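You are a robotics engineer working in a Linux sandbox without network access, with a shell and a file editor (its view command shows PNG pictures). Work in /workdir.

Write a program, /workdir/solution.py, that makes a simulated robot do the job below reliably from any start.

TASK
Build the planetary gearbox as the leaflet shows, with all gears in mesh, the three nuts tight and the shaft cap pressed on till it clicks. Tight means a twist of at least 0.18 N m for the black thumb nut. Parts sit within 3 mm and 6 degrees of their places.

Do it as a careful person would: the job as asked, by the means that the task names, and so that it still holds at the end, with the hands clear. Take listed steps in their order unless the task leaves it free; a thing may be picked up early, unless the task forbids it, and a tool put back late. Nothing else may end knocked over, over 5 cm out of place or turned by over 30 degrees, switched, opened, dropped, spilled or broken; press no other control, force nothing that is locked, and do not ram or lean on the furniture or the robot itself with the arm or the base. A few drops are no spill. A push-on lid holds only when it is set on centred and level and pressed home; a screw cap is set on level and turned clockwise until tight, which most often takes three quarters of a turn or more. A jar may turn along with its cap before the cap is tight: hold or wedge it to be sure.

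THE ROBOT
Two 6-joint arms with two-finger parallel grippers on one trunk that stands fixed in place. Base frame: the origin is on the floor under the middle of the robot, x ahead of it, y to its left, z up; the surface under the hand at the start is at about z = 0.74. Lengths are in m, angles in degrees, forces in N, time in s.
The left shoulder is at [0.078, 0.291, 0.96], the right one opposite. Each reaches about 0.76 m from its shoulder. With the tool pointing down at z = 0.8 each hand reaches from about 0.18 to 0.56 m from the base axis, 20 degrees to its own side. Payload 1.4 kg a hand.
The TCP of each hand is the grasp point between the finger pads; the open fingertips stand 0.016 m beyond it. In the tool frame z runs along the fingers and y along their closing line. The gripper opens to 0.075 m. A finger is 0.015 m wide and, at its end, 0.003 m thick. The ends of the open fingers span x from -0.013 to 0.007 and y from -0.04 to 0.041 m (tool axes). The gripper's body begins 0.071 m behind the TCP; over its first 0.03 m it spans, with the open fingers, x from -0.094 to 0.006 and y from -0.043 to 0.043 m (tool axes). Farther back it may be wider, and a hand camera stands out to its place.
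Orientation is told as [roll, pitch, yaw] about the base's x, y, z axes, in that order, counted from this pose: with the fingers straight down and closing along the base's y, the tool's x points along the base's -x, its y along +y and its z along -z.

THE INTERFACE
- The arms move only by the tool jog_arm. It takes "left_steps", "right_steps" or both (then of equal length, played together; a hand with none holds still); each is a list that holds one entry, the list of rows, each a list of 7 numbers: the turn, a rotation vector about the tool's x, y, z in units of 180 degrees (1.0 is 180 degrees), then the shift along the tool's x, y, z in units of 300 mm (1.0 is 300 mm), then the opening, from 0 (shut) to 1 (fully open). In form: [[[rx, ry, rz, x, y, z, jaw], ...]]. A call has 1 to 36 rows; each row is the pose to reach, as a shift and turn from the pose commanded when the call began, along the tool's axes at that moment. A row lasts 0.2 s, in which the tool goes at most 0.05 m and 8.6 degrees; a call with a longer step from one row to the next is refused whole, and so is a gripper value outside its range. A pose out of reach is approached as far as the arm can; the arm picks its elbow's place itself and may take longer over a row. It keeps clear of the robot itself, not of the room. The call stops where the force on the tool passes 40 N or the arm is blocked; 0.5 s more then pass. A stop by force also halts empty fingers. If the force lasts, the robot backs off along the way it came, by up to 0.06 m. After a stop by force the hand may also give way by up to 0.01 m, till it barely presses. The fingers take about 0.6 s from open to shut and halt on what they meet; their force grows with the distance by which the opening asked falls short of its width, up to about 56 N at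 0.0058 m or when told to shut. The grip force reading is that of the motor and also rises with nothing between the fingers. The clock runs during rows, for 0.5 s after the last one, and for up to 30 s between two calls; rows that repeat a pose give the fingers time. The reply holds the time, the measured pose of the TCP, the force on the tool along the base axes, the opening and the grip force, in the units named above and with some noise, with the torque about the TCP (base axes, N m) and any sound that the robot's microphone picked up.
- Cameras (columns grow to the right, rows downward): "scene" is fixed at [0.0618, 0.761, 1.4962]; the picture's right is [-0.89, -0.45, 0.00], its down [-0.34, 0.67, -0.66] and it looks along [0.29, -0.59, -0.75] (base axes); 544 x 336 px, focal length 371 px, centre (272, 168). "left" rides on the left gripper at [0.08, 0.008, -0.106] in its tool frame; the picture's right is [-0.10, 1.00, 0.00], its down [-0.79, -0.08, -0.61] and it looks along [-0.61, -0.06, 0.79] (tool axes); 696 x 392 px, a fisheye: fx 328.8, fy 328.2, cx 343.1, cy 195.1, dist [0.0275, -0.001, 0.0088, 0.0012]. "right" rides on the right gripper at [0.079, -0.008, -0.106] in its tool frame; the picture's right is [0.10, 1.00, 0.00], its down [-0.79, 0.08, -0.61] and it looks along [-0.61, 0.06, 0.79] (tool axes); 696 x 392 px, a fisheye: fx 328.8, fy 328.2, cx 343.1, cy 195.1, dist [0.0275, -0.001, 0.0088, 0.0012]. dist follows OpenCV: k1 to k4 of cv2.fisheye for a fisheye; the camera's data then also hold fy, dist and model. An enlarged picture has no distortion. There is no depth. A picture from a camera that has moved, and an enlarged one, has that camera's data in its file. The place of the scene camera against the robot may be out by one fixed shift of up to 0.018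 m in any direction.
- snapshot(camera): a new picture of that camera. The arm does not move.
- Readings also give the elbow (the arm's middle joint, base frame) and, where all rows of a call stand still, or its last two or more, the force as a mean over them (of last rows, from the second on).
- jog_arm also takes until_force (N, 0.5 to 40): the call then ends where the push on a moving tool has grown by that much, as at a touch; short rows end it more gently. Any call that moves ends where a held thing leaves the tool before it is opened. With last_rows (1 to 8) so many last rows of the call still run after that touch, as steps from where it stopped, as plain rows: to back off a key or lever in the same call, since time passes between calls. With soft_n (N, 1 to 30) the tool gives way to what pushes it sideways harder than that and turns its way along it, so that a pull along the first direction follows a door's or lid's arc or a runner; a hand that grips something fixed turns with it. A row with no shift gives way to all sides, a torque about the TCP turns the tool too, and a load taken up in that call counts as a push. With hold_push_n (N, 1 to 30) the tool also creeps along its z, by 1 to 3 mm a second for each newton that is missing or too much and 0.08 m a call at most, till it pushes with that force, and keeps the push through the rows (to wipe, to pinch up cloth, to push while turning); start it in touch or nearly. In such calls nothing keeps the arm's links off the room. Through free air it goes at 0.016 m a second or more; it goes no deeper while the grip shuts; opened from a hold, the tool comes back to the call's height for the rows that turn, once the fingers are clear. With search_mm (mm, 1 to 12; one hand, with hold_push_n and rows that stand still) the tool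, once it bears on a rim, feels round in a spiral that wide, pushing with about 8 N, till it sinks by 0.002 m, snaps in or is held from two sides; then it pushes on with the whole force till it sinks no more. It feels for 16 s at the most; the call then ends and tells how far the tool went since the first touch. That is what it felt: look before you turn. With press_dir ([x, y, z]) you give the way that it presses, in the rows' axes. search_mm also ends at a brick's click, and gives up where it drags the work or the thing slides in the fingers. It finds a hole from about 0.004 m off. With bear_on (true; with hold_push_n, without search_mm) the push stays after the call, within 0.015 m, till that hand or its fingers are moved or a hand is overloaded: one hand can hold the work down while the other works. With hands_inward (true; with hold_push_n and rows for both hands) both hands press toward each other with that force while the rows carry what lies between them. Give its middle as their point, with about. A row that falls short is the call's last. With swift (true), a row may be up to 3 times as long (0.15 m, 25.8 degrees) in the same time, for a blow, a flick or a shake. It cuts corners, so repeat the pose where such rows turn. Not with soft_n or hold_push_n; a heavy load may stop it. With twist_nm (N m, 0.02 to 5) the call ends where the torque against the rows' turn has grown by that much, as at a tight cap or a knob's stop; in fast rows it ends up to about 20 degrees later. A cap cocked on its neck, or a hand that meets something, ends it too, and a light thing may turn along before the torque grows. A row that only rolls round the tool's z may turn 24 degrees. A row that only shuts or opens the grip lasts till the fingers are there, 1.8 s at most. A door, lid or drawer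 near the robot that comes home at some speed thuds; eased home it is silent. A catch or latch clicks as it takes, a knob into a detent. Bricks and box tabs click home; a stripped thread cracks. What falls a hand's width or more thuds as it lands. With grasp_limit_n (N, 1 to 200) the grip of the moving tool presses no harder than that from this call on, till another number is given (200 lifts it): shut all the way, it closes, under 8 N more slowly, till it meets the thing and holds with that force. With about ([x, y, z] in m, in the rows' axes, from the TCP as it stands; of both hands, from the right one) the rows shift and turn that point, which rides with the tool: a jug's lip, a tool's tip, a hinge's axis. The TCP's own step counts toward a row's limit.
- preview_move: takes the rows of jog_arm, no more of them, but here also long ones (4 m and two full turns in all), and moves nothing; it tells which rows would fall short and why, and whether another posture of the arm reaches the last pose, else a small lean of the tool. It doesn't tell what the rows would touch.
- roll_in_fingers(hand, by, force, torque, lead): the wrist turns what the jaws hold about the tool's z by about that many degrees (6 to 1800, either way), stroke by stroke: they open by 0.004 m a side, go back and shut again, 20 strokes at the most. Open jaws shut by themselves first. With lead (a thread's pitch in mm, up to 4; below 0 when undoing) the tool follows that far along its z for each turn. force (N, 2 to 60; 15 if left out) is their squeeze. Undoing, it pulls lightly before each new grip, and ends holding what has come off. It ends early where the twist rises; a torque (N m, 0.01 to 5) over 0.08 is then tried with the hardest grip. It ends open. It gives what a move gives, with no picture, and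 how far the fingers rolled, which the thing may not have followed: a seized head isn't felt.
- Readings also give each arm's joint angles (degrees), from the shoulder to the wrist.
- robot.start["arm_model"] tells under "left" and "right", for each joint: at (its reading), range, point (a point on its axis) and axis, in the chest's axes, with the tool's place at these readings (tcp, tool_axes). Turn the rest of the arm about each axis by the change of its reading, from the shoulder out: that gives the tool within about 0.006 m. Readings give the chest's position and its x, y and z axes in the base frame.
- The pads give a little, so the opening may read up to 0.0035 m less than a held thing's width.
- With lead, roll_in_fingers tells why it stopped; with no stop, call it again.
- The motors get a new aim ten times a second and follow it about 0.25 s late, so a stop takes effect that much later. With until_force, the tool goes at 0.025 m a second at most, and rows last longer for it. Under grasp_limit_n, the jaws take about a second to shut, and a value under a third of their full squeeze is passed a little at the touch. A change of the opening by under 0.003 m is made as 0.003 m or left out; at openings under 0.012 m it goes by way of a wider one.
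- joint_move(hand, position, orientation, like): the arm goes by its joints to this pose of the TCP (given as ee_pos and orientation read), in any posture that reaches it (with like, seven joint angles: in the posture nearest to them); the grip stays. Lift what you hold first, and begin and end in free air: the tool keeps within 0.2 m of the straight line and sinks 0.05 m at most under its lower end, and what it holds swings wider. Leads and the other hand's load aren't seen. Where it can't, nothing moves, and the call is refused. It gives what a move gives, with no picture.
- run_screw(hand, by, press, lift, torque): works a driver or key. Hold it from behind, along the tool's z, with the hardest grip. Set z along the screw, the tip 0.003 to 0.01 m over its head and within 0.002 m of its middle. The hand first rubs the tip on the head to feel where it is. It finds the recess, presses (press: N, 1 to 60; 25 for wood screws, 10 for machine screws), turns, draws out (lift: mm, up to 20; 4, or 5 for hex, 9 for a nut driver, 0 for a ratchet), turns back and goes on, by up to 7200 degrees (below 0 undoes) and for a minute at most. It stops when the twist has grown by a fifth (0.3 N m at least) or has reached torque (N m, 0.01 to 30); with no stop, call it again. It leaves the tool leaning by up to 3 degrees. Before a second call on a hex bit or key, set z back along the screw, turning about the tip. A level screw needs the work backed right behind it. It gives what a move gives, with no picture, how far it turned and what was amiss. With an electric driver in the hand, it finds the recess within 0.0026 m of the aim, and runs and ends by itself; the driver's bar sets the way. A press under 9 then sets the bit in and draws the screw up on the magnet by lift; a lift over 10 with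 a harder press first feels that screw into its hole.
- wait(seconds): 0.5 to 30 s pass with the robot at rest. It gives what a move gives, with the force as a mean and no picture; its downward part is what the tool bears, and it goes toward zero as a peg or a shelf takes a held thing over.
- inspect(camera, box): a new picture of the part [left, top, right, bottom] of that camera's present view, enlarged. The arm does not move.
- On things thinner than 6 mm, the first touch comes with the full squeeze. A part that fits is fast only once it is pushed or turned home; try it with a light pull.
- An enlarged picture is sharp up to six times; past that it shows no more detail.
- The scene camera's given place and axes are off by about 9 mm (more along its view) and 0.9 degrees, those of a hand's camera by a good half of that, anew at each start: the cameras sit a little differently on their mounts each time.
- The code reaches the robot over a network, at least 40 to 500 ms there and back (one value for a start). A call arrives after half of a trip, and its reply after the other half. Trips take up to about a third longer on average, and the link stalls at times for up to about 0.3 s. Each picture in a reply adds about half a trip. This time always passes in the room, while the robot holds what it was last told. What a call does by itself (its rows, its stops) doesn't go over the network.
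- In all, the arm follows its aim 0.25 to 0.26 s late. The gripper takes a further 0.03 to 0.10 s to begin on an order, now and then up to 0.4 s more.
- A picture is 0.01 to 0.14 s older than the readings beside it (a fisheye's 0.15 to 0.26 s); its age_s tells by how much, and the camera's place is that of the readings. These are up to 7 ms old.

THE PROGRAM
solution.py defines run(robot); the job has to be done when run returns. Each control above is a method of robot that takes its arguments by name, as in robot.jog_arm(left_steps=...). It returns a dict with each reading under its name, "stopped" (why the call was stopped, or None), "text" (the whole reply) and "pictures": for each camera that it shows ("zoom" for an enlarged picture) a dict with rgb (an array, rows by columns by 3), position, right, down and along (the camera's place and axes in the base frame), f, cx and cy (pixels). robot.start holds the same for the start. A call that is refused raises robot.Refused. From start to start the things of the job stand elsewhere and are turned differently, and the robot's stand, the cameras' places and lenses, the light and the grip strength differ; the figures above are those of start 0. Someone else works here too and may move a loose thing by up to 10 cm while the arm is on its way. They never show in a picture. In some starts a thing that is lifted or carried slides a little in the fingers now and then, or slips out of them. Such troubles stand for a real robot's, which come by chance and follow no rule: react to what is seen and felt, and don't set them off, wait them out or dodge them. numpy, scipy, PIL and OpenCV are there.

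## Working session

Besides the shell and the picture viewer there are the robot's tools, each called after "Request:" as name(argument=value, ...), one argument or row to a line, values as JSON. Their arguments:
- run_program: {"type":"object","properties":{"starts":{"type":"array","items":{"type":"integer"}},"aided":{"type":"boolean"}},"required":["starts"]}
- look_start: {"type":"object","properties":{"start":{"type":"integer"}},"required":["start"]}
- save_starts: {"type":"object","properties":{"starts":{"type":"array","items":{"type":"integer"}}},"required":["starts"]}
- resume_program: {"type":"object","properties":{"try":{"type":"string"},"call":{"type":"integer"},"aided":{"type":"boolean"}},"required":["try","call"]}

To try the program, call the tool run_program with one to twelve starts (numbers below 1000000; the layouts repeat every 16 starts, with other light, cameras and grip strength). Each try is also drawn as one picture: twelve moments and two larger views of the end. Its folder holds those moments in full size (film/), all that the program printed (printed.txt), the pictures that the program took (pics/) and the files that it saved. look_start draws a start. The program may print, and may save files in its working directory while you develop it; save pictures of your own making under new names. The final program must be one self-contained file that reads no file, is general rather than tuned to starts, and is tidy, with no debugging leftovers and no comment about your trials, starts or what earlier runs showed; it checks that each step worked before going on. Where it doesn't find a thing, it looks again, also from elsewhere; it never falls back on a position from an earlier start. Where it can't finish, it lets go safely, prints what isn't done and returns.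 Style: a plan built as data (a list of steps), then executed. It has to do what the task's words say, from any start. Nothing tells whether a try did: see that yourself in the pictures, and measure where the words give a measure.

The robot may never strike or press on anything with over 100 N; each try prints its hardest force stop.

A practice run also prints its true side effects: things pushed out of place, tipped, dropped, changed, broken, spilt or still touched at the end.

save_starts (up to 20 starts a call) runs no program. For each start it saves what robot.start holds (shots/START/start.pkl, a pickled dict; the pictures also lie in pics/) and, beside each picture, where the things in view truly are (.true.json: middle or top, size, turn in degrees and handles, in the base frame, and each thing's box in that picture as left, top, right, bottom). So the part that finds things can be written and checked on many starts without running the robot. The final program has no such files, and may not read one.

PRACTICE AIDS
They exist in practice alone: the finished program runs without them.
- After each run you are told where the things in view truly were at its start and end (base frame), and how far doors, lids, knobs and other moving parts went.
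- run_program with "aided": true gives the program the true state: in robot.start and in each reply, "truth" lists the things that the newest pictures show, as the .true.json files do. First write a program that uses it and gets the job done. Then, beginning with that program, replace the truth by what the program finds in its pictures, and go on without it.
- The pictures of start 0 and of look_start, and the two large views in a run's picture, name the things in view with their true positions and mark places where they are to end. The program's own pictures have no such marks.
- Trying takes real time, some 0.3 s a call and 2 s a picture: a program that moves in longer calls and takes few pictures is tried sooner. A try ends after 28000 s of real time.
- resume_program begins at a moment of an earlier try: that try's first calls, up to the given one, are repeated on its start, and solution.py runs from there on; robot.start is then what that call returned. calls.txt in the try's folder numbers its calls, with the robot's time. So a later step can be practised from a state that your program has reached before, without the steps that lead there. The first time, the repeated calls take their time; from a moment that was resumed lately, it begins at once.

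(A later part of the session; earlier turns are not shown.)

```bash
cd /workdir && cat src/g_spots.py src/h_scene.py
```

```text
# ------------------------------------------------------------------ spotting things in wide pictures

TABLE = 740.0
HUES = {"red": (-25, 12), "orange": (9, 31), "yellow": (33, 66), "blue": (180, 225)}
CELL = 1.5
GROUND = np.stack(np.meshgrid(np.arange(170, 860, CELL), np.arange(-620, 760, CELL), [TABLE + 10], indexing="ij"), -1)[:, :, 0]


def disc(radius):
    return cv2.getStructuringElement(cv2.MORPH_ELLIPSE, (2 * int(radius) + 1,) * 2)


def outlines(mask):
    return cv2.findContours(mask, cv2.RETR_EXTERNAL, cv2.CHAIN_APPROX_SIMPLE)[0]


def colour_masks(rgb, scale, valid=Ellipsis):
    """Which pixels have each of the kit's colours; scale is in pixels to the millimetre."""
    rgb = np.asarray(rgb, np.float32)
    hue, saturation, value = cv2.split(cv2.cvtColor(rgb, cv2.COLOR_RGB2HSV))
    palest = rgb.min(2)
    small = cv2.resize(palest, None, fx=0.25 / scale, fy=0.25 / scale, interpolation=cv2.INTER_AREA)
    backdrop = cv2.resize(cv2.medianBlur(small.astype(np.uint8), 15), palest.shape[::-1])
    level = np.percentile(value[valid], 80)
    masks = {name: (wrap(hue - (low + high) / 2) ** 2 < (high - low) ** 2 / 4) & (value > 0.25 * level)
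             & (saturation > (0.45 if name == "blue" else 0.68)) for name, (low, high) in HUES.items()}
    masks["white"] = (palest > 1.2 * backdrop + 3) & (saturation < 0.42) & (value > 0.7 * level)
    masks["black"] = (value < 0.38 * level) & (saturation < 0.6)
    return masks


def has_its_colour(view, shape, at):
    """Whether a view shows the colour of a shape just inside its edges."""
    outline = Outline(view, shape, at)
    columns, rows = np.clip(view.project(apply(at, outline.points - outline.away)), 0, np.array(view.rgb.shape[1::-1]) - 1).astype(int).T
    hue, saturation, value = cv2.cvtColor(np.median(view.rgb[rows, columns], axis=0)[None, None], cv2.COLOR_RGB2HSV).ravel()
    value /= np.percentile(view.rgb.max(2), 80)
    dlog("colour", shape.colour, "%.0f %.2f %.2f" % (hue, saturation, value))
    if shape.colour in HUES:
        low, high = HUES[shape.colour]
        return saturation > 0.35 and abs(wrap(hue - (low + high) / 2)) < (high - low) / 2 + 8
    return value < 0.6 if shape.colour == "black" else value > 0.6 and saturation < 0.47


class Overview:
    """A fisheye picture laid out on the table, as if seen from straight above."""

    def __init__(self, arm):
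        wide = arm.overview()
        pixels = arm.pixels(GROUND).astype(np.float32)
        self.camera = arm.camera()
        self.rgb = cv2.remap(wide, pixels, None, cv2.INTER_LINEAR, borderMode=cv2.BORDER_REPLICATE)
        coarse, eye = GROUND[::4, ::4], self.camera[:3, 3]
        hidden = np.any([block.hides(apply(inverse(at), coarse.reshape(-1, 3)), apply(inverse(at), eye))
                         for block, at in hand_blocks(arm.at(), arm.gap)], 0).reshape(coarse.shape[:2])
        hidden = cv2.resize(cv2.dilate(hidden.astype(np.uint8), disc(2)), GROUND.shape[1::-1]) > 0
        self.valid = (~hidden & (norm(GROUND - eye) < 620) & (pixels > 2).all(2) & (pixels < np.array(wide.shape[1::-1]) - 3).all(2)
                      & (norm(pixels - (arm.lens["cx"], arm.lens["cy"])) < 0.5 * wide.shape[1]))

    def plan(self):
        """The same as a view from very far above."""
        height, (row, column) = 1e4, np.array(GROUND.shape[:2]) // 2
        return View(self.rgb, height / CELL, column, row, pose(GROUND[row, column] + height * UP, [[0, 1, 0], [1, 0, 0], [0, 0, -1]]))

    def spots(self):
        """Patches in the kit's colours on plain ground: colour, width (mm) and place in the camera's frame."""
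        masks = colour_masks(self.rgb, 1 / CELL, self.valid)
        coloured = cv2.dilate(np.any(list(masks.values()), 0).astype(np.uint8), disc(1)) > 0
        found = []
        for colour, mask in masks.items():
            mask = cv2.morphologyEx((mask & self.valid).astype(np.uint8), cv2.MORPH_CLOSE, disc(4 if colour == "black" else 2))
            cv2.drawContours(mask, outlines(mask), -1, 1, cv2.FILLED)
            for outline in outlines(cv2.morphologyEx(mask, cv2.MORPH_OPEN, disc(5 if colour == "black" else 1))):
                (column, row), radius = cv2.minEnclosingCircle(outline)
                fill = cv2.contourArea(cv2.convexHull(outline)) / (np.pi * radius ** 2)
                if not 9 < 2 * radius * CELL < 220 or fill < (0.3 if colour in HUES or radius * CELL > 18 else 0.45):
                    continue
                rim = np.clip(polar(radius + 4, np.arange(0, 360, 6)) + (row, column), 0, np.array(mask.shape) - 1)
                rim = tuple(rim.astype(int).T)
                if self.valid[rim].mean() > 0.5 and (radius * CELL > 55 or coloured[rim][self.valid[rim]].mean() < 0.3):
                    found.append((colour, 2 * radius * CELL, apply(inverse(self.camera), GROUND[int(row), int(column)])))
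        return found
# ------------------------------------------------------------------ finding the parts and keeping track of them

TRAY_FIT, GOOD_FIT, SURE_FIT = 0.4, 0.5, 0.67
SAFE = TABLE + 150
SIZE_ERROR = 0.12
UNKNOWN_PLACE = [8, 8, 2.5, 0.2, 0.2, 60]  # sigmas of shift and turn
PUSHED = [8, 8, 0.5, 0.1, 0.1, 10]
HOME_SPOTS = {"left": (400, 400), "right": (400, -200)}
SEARCH_SPOTS = [(440, 110), (540, -180), (520, 420), (370, -280), (360, 480), (260, 420), (260, 140), (260, -100), (260, -330),
                (380, -50), (640, -220), (580, 200), (360, 270), (480, -420), (600, -30), (460, 600)]
CALIBRATION_VIEWS = [(-70, 0, -10), (-30, 15, 15), (30, -15, 15), (70, 0, -10)]  # turn, bank, least tilt


class Scene:
    """The two arms, the parts that have been found, and those that are still missing."""

    def __init__(self, robot, kinds):
        self.belief = Belief()
        self.left, self.right = self.arms = [Arm(robot, side, self.belief) for side in ("left", "right")]
        self.bodies, self.missing = [], [Body(self.belief, kind) for kind in kinds]
        self.base = next(body for body in self.missing if body.kind == "base")
        self.sizes = {kind: self.belief.add([SIZE_ERROR])[0] for kind in SHAPES}
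        self.trays, self.snags, self.working = [], [], None

    def things(self, but=None):
        """All that may be in a hand's way."""
        return [thing for thing in (*self.bodies, *self.trays, *self.snags) if thing is not but]

    def use(self, arm):
        """Gets the other arm out of the way."""
        if arm is not self.working:
            self.park(self.right if arm is self.left else self.left)
            self.working = arm
        return arm

    def park(self, arm):
        self.travel(arm, pose((270, 440 * arm.sign, TABLE + 225), attitude(30 * arm.sign, 0)))

    def travel(self, arm, end, level=SAFE, **options):
        """Goes up to a safe level, across, and down to a pose."""
        ends = [shifted(tool, UP * max(level - tool[2, 3], 0)) for tool in (arm.at(), end)]
        if arm.move(*ends, end, stride=30 if arm.load else 42, **options)["stopped"]:
            raise Trouble("the arm was stopped on its way")
        arm.take_bearings()

    def vantage(self, arm, point, distance, turn=0.0, bank=0.0, least_tilt=-10):
        """A pose at a safe height from which the camera sees a point clear of the fingers."""
        for tilt, farther in itertools.product(range(least_tilt, 50, 5), (0, 40, 80)):
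            axes = attitude(arm.bearing(point) + turn, tilt, bank)
            tool = pose(point - axes @ ((distance + farther) * np.array([-0.33, 0, 0.944]) + arm.mount[:3, 3]), axes)
            if tool[2, 3] >= SAFE and arm.ease(tool) > 3:
                return tool
        return None

    def in_the_way(self, arm, body):
        """All that may hide a body from an arm's camera."""
        here = body.at()[:2, 3]
        others = [(other.shape, other.at()) for other in (*self.bodies, *self.trays) if other is not body]
        return [(shape, at) for shape, at in others if norm(at[:2, 3] - here) < shape.radius + body.shape.radius + 60] \
            + hand_blocks(arm.at(), arm.gap)

    def apparent(self, arm, body):
        """A body's pose as a camera sees it: one that looks a little too small seems farther off."""
        at = body.at()
        ray = apply(at, UP * body.shape.height / 2) - arm.camera()[:3, 3]
        return shifted(at, ray * self.belief.mean[self.sizes[body.kind]] / body.shape.radius)

    def sight(self, arm, view, body):
        """Fits a body in a view. Returns the fit and a function that takes it into the belief."""
        view.camera, expected = arm.camera(), self.apparent(arm, body)
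        slopes = self.belief.slopes(lambda: inverse(arm.camera()) @ self.apparent(arm, body),
                                    [*arm.slots(), *arm.mount_error, *body.slots(), self.sizes[body.kind]])
        ray = apply(inverse(expected), view.camera[:3, 3])
        before = slopes @ self.belief.spread @ slopes.T + spread_of(0.12, 0.05 + 4 / body.shape.radius)
        before[:3, :3] += np.outer(ray, ray) * (0.07 / body.shape.radius) ** 2
        fit = best_fit(view, body.shape, expected, before, self.in_the_way(arm, body))
        return fit, lambda: self.belief.absorb(slopes, before, difference(fit.at, expected), fit.spread)

    def observe(self, arm, view, body):
        """Whether a body is seen about where it is believed to be; if so, the belief is sharpened."""
        fit, take = self.sight(arm, view, body)
        if fit.score >= GOOD_FIT:
            take()
        return fit.score >= GOOD_FIT

    def track(self, arm, view, body, drift):
        """Like observe, for a body that may have moved by about drift since it was last seen."""
        fit, take = self.sight(arm, view, body)
        if fit.score < SURE_FIT:
            spread = self.belief.spread.copy()
            self.belief.loosen(body.slot, drift)
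            moved, take_moved = self.sight(arm, view, body)
            if moved.score > max(fit.score + 0.05, GOOD_FIT):
                fit, take = moved, take_moved
            else:
                self.belief.spread = spread
        if fit.score >= GOOD_FIT:
            take()
        return fit.score >= GOOD_FIT

    def lose(self, body):
        self.bodies.remove(body)
        self.missing.append(body)

    def view_of(self, arm, body, extra=15):
        return arm.look(apply(body.at(), UP * body.shape.height / 3), max(body.shape.radius, body.shape.height / 2) + extra)

    def visit(self, arm, body, drift, distance=260, turn=0.0):
        """Goes to look at a body. Returns whether it was seen."""
        tool = self.vantage(arm, apply(body.at(), UP * body.shape.height / 3), distance, turn)
        if tool is not None:
            self.travel(self.use(arm), tool, rest=2)
        return tool is not None and self.track(arm, self.view_of(arm, body, 30), body, drift)

    def locate(self, body, drift):
        """Looks for a body about where it should be, from several sides; if that fails, it counts as missing."""
        arms = sorted(self.arms, key=lambda arm: norm(arm.shoulder - body.at()[:3, 3]) - 150 * (arm is self.working))
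        if not any(self.visit(arm, body, drift, 240, turn) for arm in arms for turn in (0, 60, -60)):
            self.lose(body)
        return body in self.bodies

    def find_fingers(self, arm, spot):
        """Learns how the camera sits from the open fingertips, which stay put in pictures of changing ground."""
        slopes = self.belief.slopes(lambda: inverse(arm.camera()) @ arm.at(), arm.mount_error)
        before = slopes @ self.belief.spread @ slopes.T + spread_of((0.5, 0.3, 0.5), 0.8)
        tips, pictures = Fingertips(arm.gap), []
        for turns in ((40, -40, 0), (70, -70), (20, -20)):
            for tool in [self.vantage(arm, np.r_[spot, TABLE], 350, turn) for turn in turns]:
                if tool is not None:
                    self.travel(arm, tool, rest=2)
                    view = arm.look(apply(arm.at(), (0, 0, 8)), 52)
                    pictures.append(view.rgb)
            view = View(np.median(pictures, axis=0), view.f, *view.centre, arm.camera())
            fit = max((refine(view, tips, at, arm.at(), before, reach=2.5)
                       for at in search(view, tips, arm.at(), 20, keep=6, depth=18)), key=lambda fit: fit.score)
            dlog("tips", arm.side, fit.score, difference(fit.at, arm.at()), overlay(view, tips, fit.at, (), "0000 tips " + arm.side))
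            if fit.score >= SURE_FIT:
                break
        if fit.score < GOOD_FIT:
            raise Trouble("the fingertips aren't seen")
        self.belief.absorb(slopes, before, difference(fit.at, arm.at()), fit.spread)

    def find_tray(self, arm, spot):
        """Looks for the rim of a tray round a spot."""
        self.travel(arm, self.vantage(arm, np.r_[spot, TABLE], 400), rest=2)
        tray = Body(self.belief, "tray")
        guesses = [upright((*at[:2, 3], TABLE), yaw_of(at))
                   for at in search(Overview(arm).plan(), tray.shape, upright((*spot, TABLE)), 160, np.arange(-90, 90, 1.5))]
        tray.anchor = guesses[0]
        view, spread = self.view_of(arm, tray, 0), spread_of((4, 4, 0.5), (0.05, 0.05, 0.7))
        fit = max((refine(view, tray.shape, at, at, spread, self.in_the_way(arm, tray), 3) for at in guesses), key=lambda fit: fit.score)
        dlog("tray", fit.score, fit.at[:3, 3], yaw_of(fit.at), overlay(view, tray.shape, fit.at, (), "0000 tray " + arm.side))
        if fit.score > TRAY_FIT:
            tray.anchor = fit.at
            self.trays.append(tray)

    def calibrate(self, arm, point):
        """Learns an arm's errors by looking at the largest part near a point from all sides."""
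        near = [body for body in self.bodies if norm(body.at()[:2, 3] - point) < 230]
        for body in sorted(near, key=lambda body: norm(body.at()[:2, 3] - point) - 5 * body.shape.radius)[:1]:
            for turn, bank, tilt in CALIBRATION_VIEWS:
                tool = self.vantage(arm, body.at()[:3, 3], 290, turn, bank, tilt)
                if tool is not None:
                    self.travel(arm, tool, rest=2)
                    view = self.view_of(arm, body, 60)
                    for other in [body, *sorted(set(near) - {body}, key=lambda other: -other.shape.radius)]:
                        if view.inside(view.project(other.at()[:3, 3]), 50):
                            self.observe(arm, view, other)

    def discover(self, arm, spot, kinds=SHAPES, turn=0.0):
        """Looks down on a spot of the table and takes in the missing parts round it."""
        spot = np.r_[spot, TABLE]
        tool = self.vantage(arm, spot, 350, turn - 0.7 * arm.bearing(spot), least_tilt=10 if spot[0] > 300 else -5)
        if tool is None:
            return
        self.travel(self.use(arm), tool, rest=2)
        for colour, width, seen in sorted(Overview(arm).spots(), key=lambda found: -found[1]):
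            point, eye = apply(arm.camera(), seen), arm.camera()[:3, 3]
            wanted = {body.kind: body for body in self.missing if body.kind in kinds and body.shape.colour == colour
                      and body.shape.radius < width < 2.2 * body.shape.radius + body.shape.height + 8}
            known = "base" not in wanted and any(self.shows_at(body, colour, point, eye) for body in self.bodies)
            if wanted and not known and norm(point - spot) < 240:
                self.identify(arm, point, list(wanted.values()))

    @staticmethod
    def shows_at(body, colour, point, eye):
        """Whether a known body accounts for a patch of colour."""
        ray = (eye - point) / (eye - point)[2]
        heights = body.at()[2, 3] + np.linspace(0, body.shape.height, 5) - point[2]
        miss = norm((point + np.outer(heights, ray) - body.at()[:3, 3])[:, :2]).min()
        return miss < (0.5 * body.shape.radius + 12 if colour == body.shape.colour else body.shape.radius)

    def identify(self, arm, point, wanted):
        """Looks closer at a patch of colour and takes it for the wanted part that fits it best, if any does."""
        view = arm.look(point, max(body.shape.radius + body.shape.height / 3 for body in wanted) + 25)
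        trials = []
        for body in wanted:
            middle = view.on_level(view.project(point), TABLE + 2 + min(body.shape.height / 2, 0.3 * body.shape.radius + 12))
            body.attach(None, upright((*middle[:2], TABLE + 2.5), yaw_of(body.at())), UNKNOWN_PLACE)
            trials.append((*self.sight(arm, view, body), body))
        for fit, _, body in sorted(trials, key=lambda trial: -trial[0].score):
            if (fit.score >= GOOD_FIT + 0.05 and fit.count > 0.55 * len(Outline(view, body.shape, fit.at).points)
                    and has_its_colour(view, body.shape, fit.at)):
                body.attach(None, upright((*fit.at[:2, 3], TABLE + 2.5), yaw_of(fit.at)), [20, 20, 2.5, 0.2, 0.2, 5])
                if self.observe(arm, view, body):
                    self.missing.remove(body)
                    self.bodies.append(body)
                    body.met = True
                return

    def arm_for(self, point):
        return min(self.arms, key=lambda arm: norm(arm.shoulder[:2] - point[:2]))

    def look_for(self, kinds, turn=0.0):
        """Searches the table for the missing parts of some kinds, first where they were last."""
        lasts = [body.at()[:2, 3] for body in self.missing if body.kind in kinds and body.met]
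        for spot in [*lasts, *sorted(SEARCH_SPOTS, key=lambda spot: norm(lasts[0] - spot) if lasts else 0)]:
            if any(body.kind in kinds for body in self.missing):
                self.discover(self.arm_for(spot), spot, kinds, turn)

    def loose(self, kind):
        return [body for body in self.bodies if body.kind == kind and body.seat is None]

    def find(self, kind):
        """Searches for the missing parts of a kind, and from other sides too while none is at hand."""
        for turn in (0, 50, -50):
            self.look_for([kind], turn)
            if self.loose(kind):
                return
        raise Trouble(f"a {kind} isn't to be found")

    def survey(self):
        """Learns both arms' errors and finds the whole kit."""
        for arm in (self.right, self.left):
            self.use(arm).set_opening(JAW)
            spot = HOME_SPOTS[arm.side]
            self.find_fingers(arm, spot)
            self.discover(arm, spot, set(SHAPES) - {"base"})
            self.calibrate(arm, spot)
            self.find_tray(arm, spot)
        self.find("base")
        for arm in self.arms:
            self.visit(arm, self.base, PUSHED, 300)
        self.look_for(SHAPES)
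```

```bash
cd /workdir && cat src/i_ways.py src/k_fasten.py src/m_plan.py z_main.py
```

```text
# ------------------------------------------------------------------ choosing an arm, a grip and a way to the seat

NIP = np.array([0.5, 0.0, 12.5])
TILTS = (0, 10, 20, 28, 36, 44)
ROUND = range(0, 180, 15)
GRIPS = {  # where in the part, direction of closing, width, height of the fingertips
    "base": [((0, 0), a, 8, 92) for a in ROUND],
    "spacer": [((0, 0), a, 16, 2) for a in ROUND],
    "red carrier": [(polar(21, a), a + 90, 17, 2.5) for a in THIRDS],
    "yellow carrier": [(polar(21, a), a + 90, 17, 21) for a in THIRDS],
    "ring": [(polar(51, a + b), a + b, 6, 13.5) for a in THIRDS for b in (30, 45, 60, 75, 90)],
    "planet": [((0, 0), a, 16, 11.5) for a in ROUND],
    "sun": [((0, 0), a, 18, 23) for a in ROUND],
    "bridge": [(polar(r, a), a + 90, 18, 1.8) for a in THIRDS for r in (30, 42)],
    "nut": [((0, 0), a, 26, 5) for a in ROUND],
    "crank": [((0, 0), a, 28, 2) for a in (75, 90, 105)] + [((38, 0), a, 14, 16) for a in ROUND],
    "cap": [((0, 0), a, 19, 3.5) for a in ROUND],
}
OPEN_TO_LEAVE = 8.0
Take = namedtuple("Take", "cost wider higher aside")  # the fingers open less, grip higher and aside as room gets scarce
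TAKES = [Take(0, 15, 0, 0), Take(1.5, 9, 0, 0), Take(2.5, 9, 3, 0), Take(3, 9, 2, 3), Take(3, 9, 2, -3)]
Way = namedtuple("Way", "cost body arm grip seat yaw")


class Grip:
    """A way to hold a part: the tool's pose in the part's frame."""

    def __init__(self, xy, closing, width, tips, tilt, wider):
        axes = attitude(closing - 90, tilt)
        depth = ((NIP - FINGER[0].corners) @ axes[2]).max()
        self.hold = pose(np.r_[xy, tips + depth] - axes @ NIP, axes)
        self.width, self.tips, self.tilt, self.opening = width, tips, tilt, width + wider


def grips_of(kind, take):
    return [Grip(xy + polar(take.aside, closing + 90), closing + flip, width, tips + take.higher, tilt, take.wider)
            for tilt in TILTS for xy, closing, width, tips in GRIPS[kind] for flip in (0, 180)]


class Seat(namedtuple("Seat", "host place yaws entry meshes rim", defaults=[False, 0])):
    """Where a part is to go: a place in a host's frame, the yaws allowed there, the top of what it slides onto,
    whether its teeth have to mesh, and how high over the seat a rim stands close beside it."""

    def at(self, yaw, above=0.0):
        local = upright(self.place + above * UP, yaw)
        return self.host.at() @ local if self.host else local

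    def depth(self):
        return self.entry - self.place[2]


class Room:
    """Rates poses of the hand among the things as they stand."""

    def __init__(self, bodies):
        self.points = np.vstack([apply(body.at(), body.shape.skin) for body in bodies])
        self.known = {}

    def rate(self, arm, tool, gap, most):
        """The strain of going down to a pose and the height at which the hand has to stop above it, at most `most`."""
        key = (arm.side, gap, *np.round(tool[:3].ravel(), 1))
            self.known[key] = np.inf, 0.0
            if arm.ease(tool) > 2:
                above = max(headroom(tool, gap, self.points, 2.0), TABLE - lowest_point(tool, gap))
                ease = min(arm.ease(shifted(tool, UP * rise)) for rise in (above, max(SAFE - tool[2, 3], 0)))
                if ease > 2:
                    self.known[key] = (max(22 - ease, 0) / 10) ** 2, above
        strain, above = self.known[key]
        return (strain + above / 7 if above <= most else np.inf), above

    def landing(self, arm, hold, width, seat):
        """The cost, yaw and height of the best way to let a held part into a seat."""
        def rated(yaw):
            tool, most = seat.at(yaw) @ hold, max(seat.depth() - 6, 1.5)
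            cost, above = self.rate(arm, tool, width + OPEN_TO_LEAVE, most)
            if cost < np.inf:
                cost, above = max((cost, above), self.rate(arm, tool, width, most))
            return cost + seat.meshes * max(above - 7, 0), yaw, above

        return min(map(rated, seat.yaws))


def takings(arms, things, candidates, take):
    """The ways to take one of some parts, cheapest first: cost, part, arm and grip."""
    room, found = Room(things), []
    for body, arm in itertools.product(candidates, arms):
        at = body.at()
        for grip in grips_of(body.kind, take) if norm(at[:2, 3] - arm.shoulder[:2]) < 720 else ():
            cost = take.cost + ((grip.tilt - 10) / 12) ** 2 + room.rate(arm, at @ grip.hold, grip.opening, 1.0)[0]
            found += [(cost, body, arm, grip)] if cost < np.inf else []
    return sorted(found, key=lambda taking: taking[0])


def ways_to(seats, arms, things, candidates):
    """For each seat, the cheapest way to bring one of some parts there; where there is none, its cost is endless."""
    room = Room([thing for thing in things if thing not in candidates])
    ways = [Way(np.inf, None, None, None, seat, None) for seat in seats]
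    for take in TAKES:
        for cost, body, arm, grip in takings(arms, things, candidates, take) if any(take.cost < way.cost for way in ways) else ():
            for k, way in enumerate(ways):
                if cost < way.cost:
                    landing, yaw, _ = room.landing(arm, grip.hold, grip.width, way.seat)
                    if cost + landing < way.cost:
                        ways[k] = Way(cost + landing, body, arm, grip, way.seat, yaw)
    return ways
# ------------------------------------------------------------------ nuts and cap

THREAD, PITCH = 6.0, 1.0  # how far a nut runs down its post, and how far in a turn
TWIST = 0.3  # N m
STROKE_STEP, LONGEST_STROKE, LAST_STROKES = 7.5, 165.0, 22.5
BEAR_DOWN = 11.0  # how far below a nut the hand aims to hold the gearbox still with its weight
OPEN_TO_SWING = 20.0


class Fitter(Workshop):
    """Adds the moves that make things fast."""

    def best_stroke(self, nut):
        """The arm, the grip and the falling yaws of the longest stroke round a nut."""
        room, seat = Room(self.things(but=nut)), nut.seat
        xy, _, width, tips = GRIPS["nut"][0]
        strokes = []
        for arm, tilt in itertools.product(self.arms, TILTS[:5]):
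            grip = Grip(xy, 90, width, tips, tilt, OPEN_TO_SWING)
            yaws = arm.bearing(seat.at(0)[:3, 3]) - yaw_of(seat.at(0)) + np.arange(LONGEST_STROKE / 2, -90, -STROKE_STEP)
            free = [room.rate(arm, seat.at(yaw, -THREAD) @ grip.hold, grip.opening, 0.5)[0] < 2 for yaw in yaws]
            for is_free, run in itertools.groupby(zip(free, yaws), key=lambda pair: pair[0]):
                run = [yaw for _, yaw in run]
                if is_free and len(run) > 4:
                    strokes.append((len(run) - abs(tilt - 10) / 6 + (arm is self.working), arm, grip, run))
        if not strokes:
            raise Trouble("no hand has room to turn the nut")
        return max(strokes, key=lambda stroke: stroke[0])[1:]

    def tighten(self):
        """Turns the last nut down its thread, stroke by stroke, until it twice withstands the twist:
        the hand is stopped by it, or the whole gearbox is dragged round."""
        nut = self.seated[-1]
        seat, (arm, grip, yaws) = nut.seat, self.best_stroke(nut)
        dlog("STROKE", arm.side, grip.tilt, yaws[0], yaws[-1])

        def tool(yaw, above=0.0):
            return seat.at(yaw, nut.local()[2, 3] - seat.place[2] + above) @ grip.hold

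        self.use(arm).opening = grip.opening
        self.travel(arm, tool(yaws[0], 25), rest=2)
        self.watch(arm, seat, nut)
        arm.move(tool(yaws[0]), stride=8, rest=2)
        withstood = 0
        for stroke in itertools.count():
            arm.set_opening(0)
            if not arm.holds(grip.width):
                raise Trouble("the grip on the nut missed")
            to_go = 360 * THREAD / PITCH - nut.wound
            last = withstood or to_go < 2 * STROKE_STEP
            if last:
                arm.move(tool(yaws[0], -BEAR_DOWN), stride=4, rest=2)
            ahead = [yaw for yaw in yaws[1:] if yaws[0] - yaw < (LAST_STROKES + 1 if last else to_go)]
            reply = arm.move(*(tool(yaw, -BEAR_DOWN if last else -1.5) for yaw in ahead),
                             swing=4 if last else 8, dwell=0, twist_nm=TWIST)
            turn = wrap(-yaw_of(inverse(seat.at(yaws[0])) @ arm.at() @ inverse(grip.hold)) - 90) + 90
            dlog("stroke", stroke, "to go %.0f" % to_go, "by %.1f" % turn, withstood, reply["stopped"], nut.local()[2, 3])
            nut.wound += turn
            nut.anchor = nut.anchor @ upright(-UP * PITCH * turn / 360, -turn)
            back = [tool(yaw) for yaw in np.linspace(yaws[0] - turn, yaws[0], int(abs(turn) / 21) + 2)]
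            arm.follow([*back[:1] * (3 if last else 0), grip.opening, *back[1:]], rest=2, swift=True)
            arm.take_bearings()
            before = yaw_of(self.base.at())
            if last or stroke % 4 == 3:
                self.belief.loosen(nut.slot, [0, 0, 0.3, 0, 0, 9])
                self.watch(arm, seat, nut)
                if norm(difference(arm.aim(), tool(yaws[0]))) > 3:
                    arm.move(tool(yaws[0]), stride=8, rest=2)
            signs = bool(reply["stopped"]) + bool(wrap(before - yaw_of(self.base.at())) > 4)
            withstood = withstood + signs if signs else 0
            if withstood >= 2 or to_go < -540:
                break
        self.rise(arm)
        dlog("tight at", nut.local()[:3, 3])
        if withstood < 2 or nut.local()[2, 3] > seat.place[2] - THREAD + 1.5:
            raise Trouble("the nut doesn't come tight")

    def clicked(self):
        return any("snap" in sound or "click" in sound for arm in self.arms for sound in arm.heard)

    def press_cap(self):
        """Presses the cap, which rests on the shaft, straight down until it clicks."""
        cap = self.seated[-1]
        if self.clicked():
            return
        for _, _, arm, grip in takings(self.arms, self.bodies, [cap], TAKES[0])[:1]:
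            self.grasp(arm, cap, grip)
            held = arm.at()
            for depth in (10, 16, 22):
                if not self.clicked():
                    arm.move(shifted(held, -depth * UP), stride=2.5, rest=3)
            arm.follow([*arm.line(arm.aim(), held, 5, 7), held, grip.width + OPEN_TO_LEAVE], rest=0)
            self.rise(arm)
        if not self.clicked():
            raise Trouble("the cap hasn't clicked")
# ------------------------------------------------------------------ the plan

BETWEEN_POSTS = [a + b for a in THIRDS for b in (47, 60, 73)]


def on_posts(z):
    return lambda shop: [Seat(shop.base, np.r_[polar(POST_CIRCLE, a), z], ANY_YAW, POST_TOP) for a in THIRDS]


def on_shaft(z, yaws=ANY_YAW):
    return lambda shop: [Seat(shop.base, z * UP, yaws, SHAFT_TOP)]


def over_posts(z):
    return lambda shop: [Seat(shop.base, z * UP, THIRDS, POST_TOP)]


def last_seated(shop, kind):
    return [body for body in shop.seated if body.kind == kind][-1]


def on_pins(kind, z):
    """Planets on a carrier's pins, turned so that their teeth meet the gaps of the ring."""
    def seats(shop):
        host = last_seated(shop, kind)
        phase = -3 * yaw_of(host.local())
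        return [Seat(host, np.r_[polar(PIN_CIRCLE, a), z], phase + np.arange(0, 360, 30), z + 18, True, 28) for a in THIRDS]
    return seats


def between_planets(kind, z):
    """A sun gear on the shaft, turned so that its teeth meet the gaps of a carrier's planets."""
    return lambda shop: [Seat(shop.base, z * UP, 4 * yaw_of(last_seated(shop, kind).local()) + np.arange(0, 360, 30), SHAFT_TOP, True)]


def on_hexagon(shop):
    return [Seat(last_seated(shop, "sun"), 36 * UP, range(30, 360, 60), 47)]


PLAN = [  # what is done, by which move, and with what
    ("finding the parts", Fitter.survey),
    ("standing the base within reach", Fitter.stand_base),
    *3 * [("a spacer on a post", Fitter.fit, "spacer", on_posts(14))],
    ("the red carrier on the shaft", Fitter.fit, "red carrier", on_shaft(14, BETWEEN_POSTS)),
    ("the lower ring gear", Fitter.fit, "ring", over_posts(24)),
    *3 * [("a lower planet", Fitter.fit, "planet", on_pins("red carrier", 10))],
    ("the yellow carrier", Fitter.fit, "yellow carrier", between_planets("red carrier", 24)),
    ("the upper ring gear", Fitter.fit, "ring", over_posts(52)),
    *3 * [("an upper planet", Fitter.fit, "planet", on_pins("yellow carrier", 28))],
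    ("the sun gear", Fitter.fit, "sun", between_planets("yellow carrier", 52)),
    ("the bridge", Fitter.fit, "bridge", over_posts(80)),
    *3 * [("a nut on a post", Fitter.fit, "nut", on_posts(94)), ("tightening a nut", Fitter.tighten)],
    ("the crank", Fitter.fit, "crank", on_hexagon),
    ("the cap on the shaft", Fitter.fit, "cap", on_shaft(102.5)),
    ("pressing the cap home", Fitter.press_cap),
]
KIT = ["base", *(step[2] for step in PLAN if step[1] is Fitter.fit)]
ATTEMPTS = 8


def perform(shop, name, move, *details):
    """Does one step, setting things right and trying again after a trouble. Returns whether it is done."""
    for attempt in range(ATTEMPTS):
        try:
            if attempt:
                shop.recover()
            move(shop, *details)
            return True
        except (Trouble, shop.left.robot.Refused) as trouble:
            print(f"{name}: {trouble}")
    return False


def run(robot):
    shop, steps = Fitter(robot, KIT), list(PLAN)
    while steps and perform(shop, *steps[0]):
        steps.pop(0)
    shop.leave()
    print("not done: " + ", ".join(step[0] for step in steps) if steps else "the gearbox is built")
```

```bash
cd /workdir && cat src/j_work.py
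```

```text
# ------------------------------------------------------------------ taking parts and putting them in their seats

IN_HAND = [0.5, 0.5, 0.4, 0.7, 0.7, 1.5]
SLID = [3, 3, 3, 5, 5, 5]
SEATED = [0.3, 0.3, 0.25, 0.15, 0.15, 0.3]
UNSEATED = [0.5, 0.5, 6, 3, 3, 10]
TURNING = ("red carrier", "yellow carrier", "planet", "sun", "crank", "nut", "cap")
HOST_PLAY = {"red carrier": 15, "yellow carrier": 15, "sun": 3}  # by how much it may have turned between two looks
HOPS = [(0, 0), (0, 0), (-1.5, 0), (1.5, 0), (0, 1.5), (0, -1.5), (0, 0), (-3, 0), (3, 0)]  # where a hole is missed
ANY_YAW = range(0, 360, 15)
SLOW = 12.0
AWKWARD = 3.5  # the cost of a way from which a detour is considered


class Workshop(Scene):
    """The moves that the building is made of."""

    def __init__(self, robot, kinds):
        super().__init__(robot, kinds)
        self.seated, self.vacant = [], []

    def rise(self, arm, level=SAFE):
        tool = arm.at()
        if tool[2, 3] < level - 2:
            arm.move(shifted(tool, UP * (level - tool[2, 3])), stride=SLOW, rest=2)
            arm.take_bearings()

    def grasp(self, arm, body, grip):
        """Looks at a part from just above, goes down and shuts the fingers on it."""
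        self.use(arm).opening = grip.opening
        planned, clear = body.at(), UP * (body.shape.height - grip.tips + 12)
        self.travel(arm, shifted(planned @ grip.hold, clear + 12 * UP), rest=2)
        if not self.track(arm, self.view_of(arm, body, 25), body, PUSHED):
            self.locate(body, PUSHED)
            raise Trouble(f"the {body.kind} isn't seen where it was")
        tool = body.at() @ grip.hold
        if norm(difference(tool, planned @ grip.hold)) > 14 or headroom(tool, grip.opening, Room(self.things()).points, 0.0) > 2.5:
            raise Trouble(f"the {body.kind} doesn't lie as it did")
        arm.move(shifted(tool, clear), tool, stride=8, rest=2, until_force=30)
        if arm.at()[2, 3] > tool[2, 3] + 5:
            self.note_snags(arm)
            raise Trouble(f"the fingers met something beside the {body.kind}")
        arm.set_opening(0)
        if not arm.holds(grip.width):
            self.belief.loosen(body.slot, PUSHED)
            if arm.gap > grip.width:
                self.note_snags(arm)
            raise Trouble(f"the grip on the {body.kind} missed")

    def note_snags(self, arm):
        """Keeps later grips away from where the fingertips stand."""
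        for along, side in itertools.product((-4, 5), (-1, 1)):
            snag = Body(self.belief, "snag")
            snag.anchor = upright(apply(arm.at(), (along, side * (arm.gap / 2 + 1), 16)) - snag.shape.height * UP)
            self.snags.append(snag)

    def take(self, way):
        self.grasp(way.arm, way.body, way.grip)
        if way.body.parent is None and way.body is not self.base:
            self.vacant.append((way.body.at(), way.body.shape.radius))
        way.body.gripped(way.arm, apply(way.grip.hold, NIP), IN_HAND)
        way.arm.load, way.arm.grip = way.body, way.grip

    def carry(self, arm, to):
        """Takes the held part up over all things, and across until it hangs over a pose."""
        over_all = TABLE + SHAFT_TOP + 12
        self.rise(arm, arm.at()[2, 3] + over_all - arm.load.at()[2, 3])
        self.travel(arm, shifted(to, UP * (over_all - to[2, 3])) @ inverse(arm.load.local()), rest=2)

    def let_go(self, arm, host, at, sigmas):
        body, arm.load = arm.load, None
        arm.set_opening(arm.grip.width + OPEN_TO_LEAVE)
        body.attach(host, at, sigmas)
        self.rise(arm)

    def spare_seats(self, body):
        """The places on the table where parts have lain that are free and have room for this one."""
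        others = [other for other in self.bodies if other is not body]
        return [Seat(None, home[:3, 3], ANY_YAW if radius > body.shape.radius + 5 else [yaw_of(home)], home[2, 3])
                for home, radius in self.vacant if radius >= body.shape.radius
                and not any(norm(other.at()[:2, 3] - home[:2, 3]) < min(radius, other.shape.radius) + 15 for other in others)]

    def put_aside(self, arm, seats):
        """Sets the held part down on the table, in the easiest of some places."""
        body = arm.load
        room = Room(self.things(but=body))
        rated = [(*room.landing(arm, inverse(body.local()), arm.grip.width, seat), seat) for seat in seats]
        cost, yaw, _, seat = min(rated, key=lambda entry: entry[0], default=(np.inf, 0, 0, None))
        if cost == np.inf:
            raise Trouble(f"there is no place to put the {body.kind} down")
        self.carry(arm, seat.at(yaw))
        arm.move(seat.at(yaw, 14) @ inverse(body.local()), stride=20)
        arm.move(seat.at(yaw, -1) @ inverse(body.local()), stride=3, rest=2, until_force=20)
        self.let_go(arm, None, seat.at(yaw), [3, 3, 1, 0.2, 0.2, 5])

    def free_spot(self, wish):
        """The place nearest to a wish where the base has bare table all round it, or None."""
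        self.travel(self.use(self.left), self.vantage(self.left, wish, 350), rest=2)
        overview = Overview(self.left)
        hues = cv2.medianBlur(overview.rgb, 9) + 1.0
        hues /= hues.sum(2, keepdims=True)
        from_base = norm(GROUND[..., :2] - self.base.at()[:2, 3])
        around = overview.valid & (np.abs(from_base - 92) < 6)
        if not around.any():
            return None
        bare = (overview.valid & (norm(hues - np.median(hues[around], axis=0)) < 0.04)) | (from_base < 88)
        room = CELL * cv2.distanceTransform(bare.astype(np.uint8), cv2.DIST_L2, 5)
        best = np.unravel_index((norm(GROUND - wish) + 6 * np.maximum(92 - room, 0)).argmin(), room.shape)
        return GROUND[best] if room[best] > 80 else None

    def stand_base(self):
        """Sets the base down near the arms, turned so that its posts are least in the left hand's way."""
        at = self.base.at()
        wish = np.array([max(min(body.at()[0, 3] for body in self.bodies) + 35, 330), at[1, 3], TABLE])
        spot = self.free_spot(wish) if at[0, 3] > wish[0] + 25 else None
        place = at[:3, 3] if spot is None else np.r_[spot[:2], at[2, 3]]
        turn = wrap(self.left.bearing(place) + 30 - yaw_of(at), 60)
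        if norm(place - at[:3, 3]) < 15 and abs(turn) < 10:
            return
        way, = ways_to([Seat(None, place, [yaw_of(at) + turn], place[2])], self.arms, self.things(), [self.base])
        if way.cost == np.inf:
            raise Trouble("the base is out of reach")
        self.take(way)
        arm, end = way.arm, way.seat.at(way.yaw) @ way.grip.hold
        arm.move(shifted(arm.at(), 14 * UP), stride=5)
        arm.move(shifted(end, 12 * UP), stride=SLOW, swing=4)
        arm.move(end, stride=3, rest=2)
        at = self.base.at()
        self.let_go(arm, None, upright(np.r_[at[:2, 3], place[2]], yaw_of(at)), [4, 4, 1, 0.15, 0.15, 3])
        if not self.locate(self.base, PUSHED):
            raise Trouble("the base didn't get where it was to go")

    def watch(self, arm, seat, body):
        """Takes one picture of the gearbox and a part. Returns whether the part was seen."""
        self.belief.loosen(self.base.slot, [0.3, 0.3, 0, 0, 0, 0.2])
        middle = 0.65 * apply(body.at(), UP * body.shape.height / 3) + 0.35 * apply(self.base.at(), 40 * UP)
        view = arm.look(middle, 80)
        if not self.track(arm, view, self.base, PUSHED):
            raise Trouble("the gearbox isn't seen where it was")
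        if seat.host is not self.base:
            self.belief.loosen(seat.host.slot, [0.05, 0.05, 0, 0, 0, 1])
            self.track(arm, view, seat.host, [0, 0, 0, 0, 0, HOST_PLAY[seat.host.kind]])
        return self.track(arm, view, body, SLID if body is arm.load else UNSEATED)

    def line_up(self, arm, seat, yaw, above):
        """Brings the held part to a height over its seat, looking and correcting until it is there."""
        body = arm.load
        for attempt in range(4):
            if not self.watch(arm, seat, body):
                raise Trouble(f"the {body.kind} isn't seen in the hand")
            miss = difference(body.at(), seat.at(yaw, above))
            dlog("miss", miss)
            if norm(miss[:2]) < 0.9 + 0.2 * attempt and -2.5 < miss[2] < 4.5 and norm(miss[3:]) < 2:
                return
            if attempt:
                arm.take_bearings(0.7)
            goal = seat.at(yaw, above) @ inverse(body.local())
            arm.move(shifted(goal, UP * max(miss[2], 0)), goal, stride=SLOW, rest=3)

    def insert(self, arm, seat):
        """Carries the held part over its seat and slides it on as far as the hand can follow. Returns its yaw."""
        body = arm.load
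        cost, yaw, above = Room(self.things(but=body)).landing(arm, inverse(body.local()), arm.grip.width, seat)
        if cost == np.inf:
            raise Trouble(f"the {body.kind} can't be brought to its seat as it is held")

        def tool(height, turn=0.0):
            return seat.at(yaw + turn, height) @ inverse(body.local())

        def lower(height, *stations, **options):
            """Whether the part gets down to a height."""
            arm.move(*stations, rest=2, until_force=28, **options)
            dlog("lower", height, difference(body.at(), seat.at(yaw, height)))
            return difference(body.at(), seat.at(yaw, height))[2] + 0.3 * arm.force[2] < 4.2

        self.carry(arm, seat.at(yaw))
        if seat.rim:
            self.line_up(arm, seat, yaw, seat.rim + 5)
        entered = max(above, seat.depth() - 8)
        for ahead, aside in HOPS:
            self.line_up(arm, seat, yaw, seat.depth() + 5)
            hop = spin(UP * angles_of(arm.at())[0]) @ (ahead, aside, 0)
            if lower(entered, shifted(tool(seat.depth() + 3), hop), shifted(tool(entered - 1), hop), stride=2.5):
                break
            arm.move(shifted(arm.aim(), UP * (seat.depth() + 7 - entered)), stride=5, rest=2)
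            arm.take_bearings()
        else:
            raise Trouble(f"the {body.kind} doesn't slide on")
        if entered > above + 1:
            self.belief.loosen(body.slot, [1, 1, 0.5, 0.5, 0.5, 0.5])
            self.watch(arm, seat, body)
            dlog("entered", difference(body.at(), seat.at(yaw, entered)))
            if not lower(above, tool(above), stride=5) and body.kind in TURNING:
                lower(above, *(tool(above + 2, turn) for turn in (-6, 6, -12, 12, 0)), tool(above), swing=3)
        return yaw

    def sits(self, arm, seat, body, yaw):
        """Whether a part that was let go is down in its seat; in doubt, most of three looks decide."""
        votes = []
        for tool in (arm.aim(), *(self.vantage(arm, seat.at(0)[:3, 3], 240, turn) for turn in (60, -60))):
            if tool is None:
                continue
            if norm(difference(tool, arm.aim())) > 1:
                self.travel(arm, tool, rest=2)
            body.attach(seat.host, seat.at(yaw), np.add(SEATED, [0, 0, 0, 0, 0, 4 * (body.kind in TURNING)]))
            if self.watch(arm, seat, body):
                miss = difference(body.at(), seat.at(yaw_of(body.local())))
                dlog("sits", body.kind, miss)
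                votes.append(norm(miss[:2]) < 2.5 and -4 < miss[2] < 2.2 and norm(miss[3:5]) < 6)
            if sum(votes) > len(votes) / 2:
                return True
        if not votes:
            self.locate(body, UNSEATED)
        return False

    def detour(self, body, direct):
        """A way to a spare place from which a part gets to its seat more easily than it does now, or None."""
        def to_go(way, at):
            return min(way.cost, 20 + norm(at[:2, 3] - direct.seat.at(0)[:2, 3]) / 25)

        others, least, best = self.things(but=body), to_go(direct, body.at()) - 1.5, None
        for way in ways_to(self.spare_seats(body), self.arms, self.things(), [body]):
            if 0.3 * way.cost < least:
                there = Body(Belief(), body.kind)
                there.anchor = way.seat.at(way.yaw)
                cost = 0.3 * way.cost + to_go(*ways_to([direct.seat], self.arms, [*others, there], [there]), there.at())
                if cost < least:
                    least, best = cost, way
        return best

    def way_for(self, kind, seats):
        """The way to the hardest of some seats, after moving a part to a better place if that helps."""
        for detours_left in (2, 1, 0):
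            loose = [body for body in self.loose(kind) if body.parent] or self.loose(kind)
            way = max(ways_to(seats, self.arms, self.things(), loose), key=lambda way: way.cost)
            body = way.body or min(loose, key=lambda body: norm(body.at()[:2, 3] - self.base.at()[:2, 3]))
            detour = self.detour(body, way) if way.cost > AWKWARD and detours_left else None
            dlog("WAY", way.arm and (way.arm.side, way.grip.tilt, way.grip.opening), "cost %.1f" % way.cost, detour and ("DETOUR", detour.arm.side, detour.grip.tilt, detour.seat.place, detour.cost))
            if detour is None:
                break
            self.take(detour)
            self.put_aside(detour.arm, [detour.seat._replace(yaws=[detour.yaw])])
        if way.cost == np.inf:
            self.snags.clear()
            self.locate(body, PUSHED)
            raise Trouble(f"there is no way to bring the {kind} to its seat")
        return way

    def fit(self, kind, seats_of):
        """Takes a part of a kind and puts it into one of its seats that is still free."""
        self.find(kind)
        host = seats_of(self)[0].host
        if host is not self.base:
            self.visit(self.working, host, [0, 0, 0, 0, 0, 15])
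        taken = [body.at()[:3, 3] for body in self.seated if body.kind == kind]
        way = self.way_for(kind, [seat for seat in seats_of(self) if all(norm(place - seat.at(0)[:3, 3]) > 9 for place in taken)])
        arm, body, seat = way.arm, way.body, way.seat
        self.take(way)
        for listener in self.arms:
            listener.heard.clear()
        yaw = self.insert(arm, seat)
        self.let_go(arm, seat.host, seat.at(yaw), SEATED)
        if not self.sits(arm, seat, body, yaw):
            raise Trouble(f"the {kind} doesn't sit in its seat")
        body.attach(seat.host, seat.at(yaw_of(body.local())), SEATED)
        self.seated.append(body)
        body.seat = seat
        if kind not in TURNING:
            self.base.shape = self.base.shape.joined(body.shape, upright(seat.place))
            self.bodies.remove(body)

    def recover(self):
        """After a trouble: gets the hands empty and up, and makes sure of the gearbox."""
        arm = self.working
        if arm.load and not arm.holds(arm.grip.width):
            body, arm.load = arm.load, None
            body.attach(None, upright((*body.at()[:2, 3], TABLE), yaw_of(body.at())), UNKNOWN_PLACE)
            self.lose(body)
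        if arm.load:
            self.put_aside(arm, self.spare_seats(arm.load))
        if arm.opening == 0:
            arm.set_opening(arm.gap + OPEN_TO_LEAVE)
        self.rise(arm)
        if self.base in self.missing or not self.locate(self.base, PUSHED):
            self.find("base")

    def leave(self):
        """Puts down what is held and takes the hands clear."""
        arm = self.working
        try:
            if arm.load and arm.holds(arm.grip.width):
                self.put_aside(arm, self.spare_seats(arm.load))
        except Trouble as trouble:
            print(trouble)
        arm.load = None
        arm.set_opening(arm.gap + OPEN_TO_LEAVE)
        self.rise(arm)
        self.park(arm)
```

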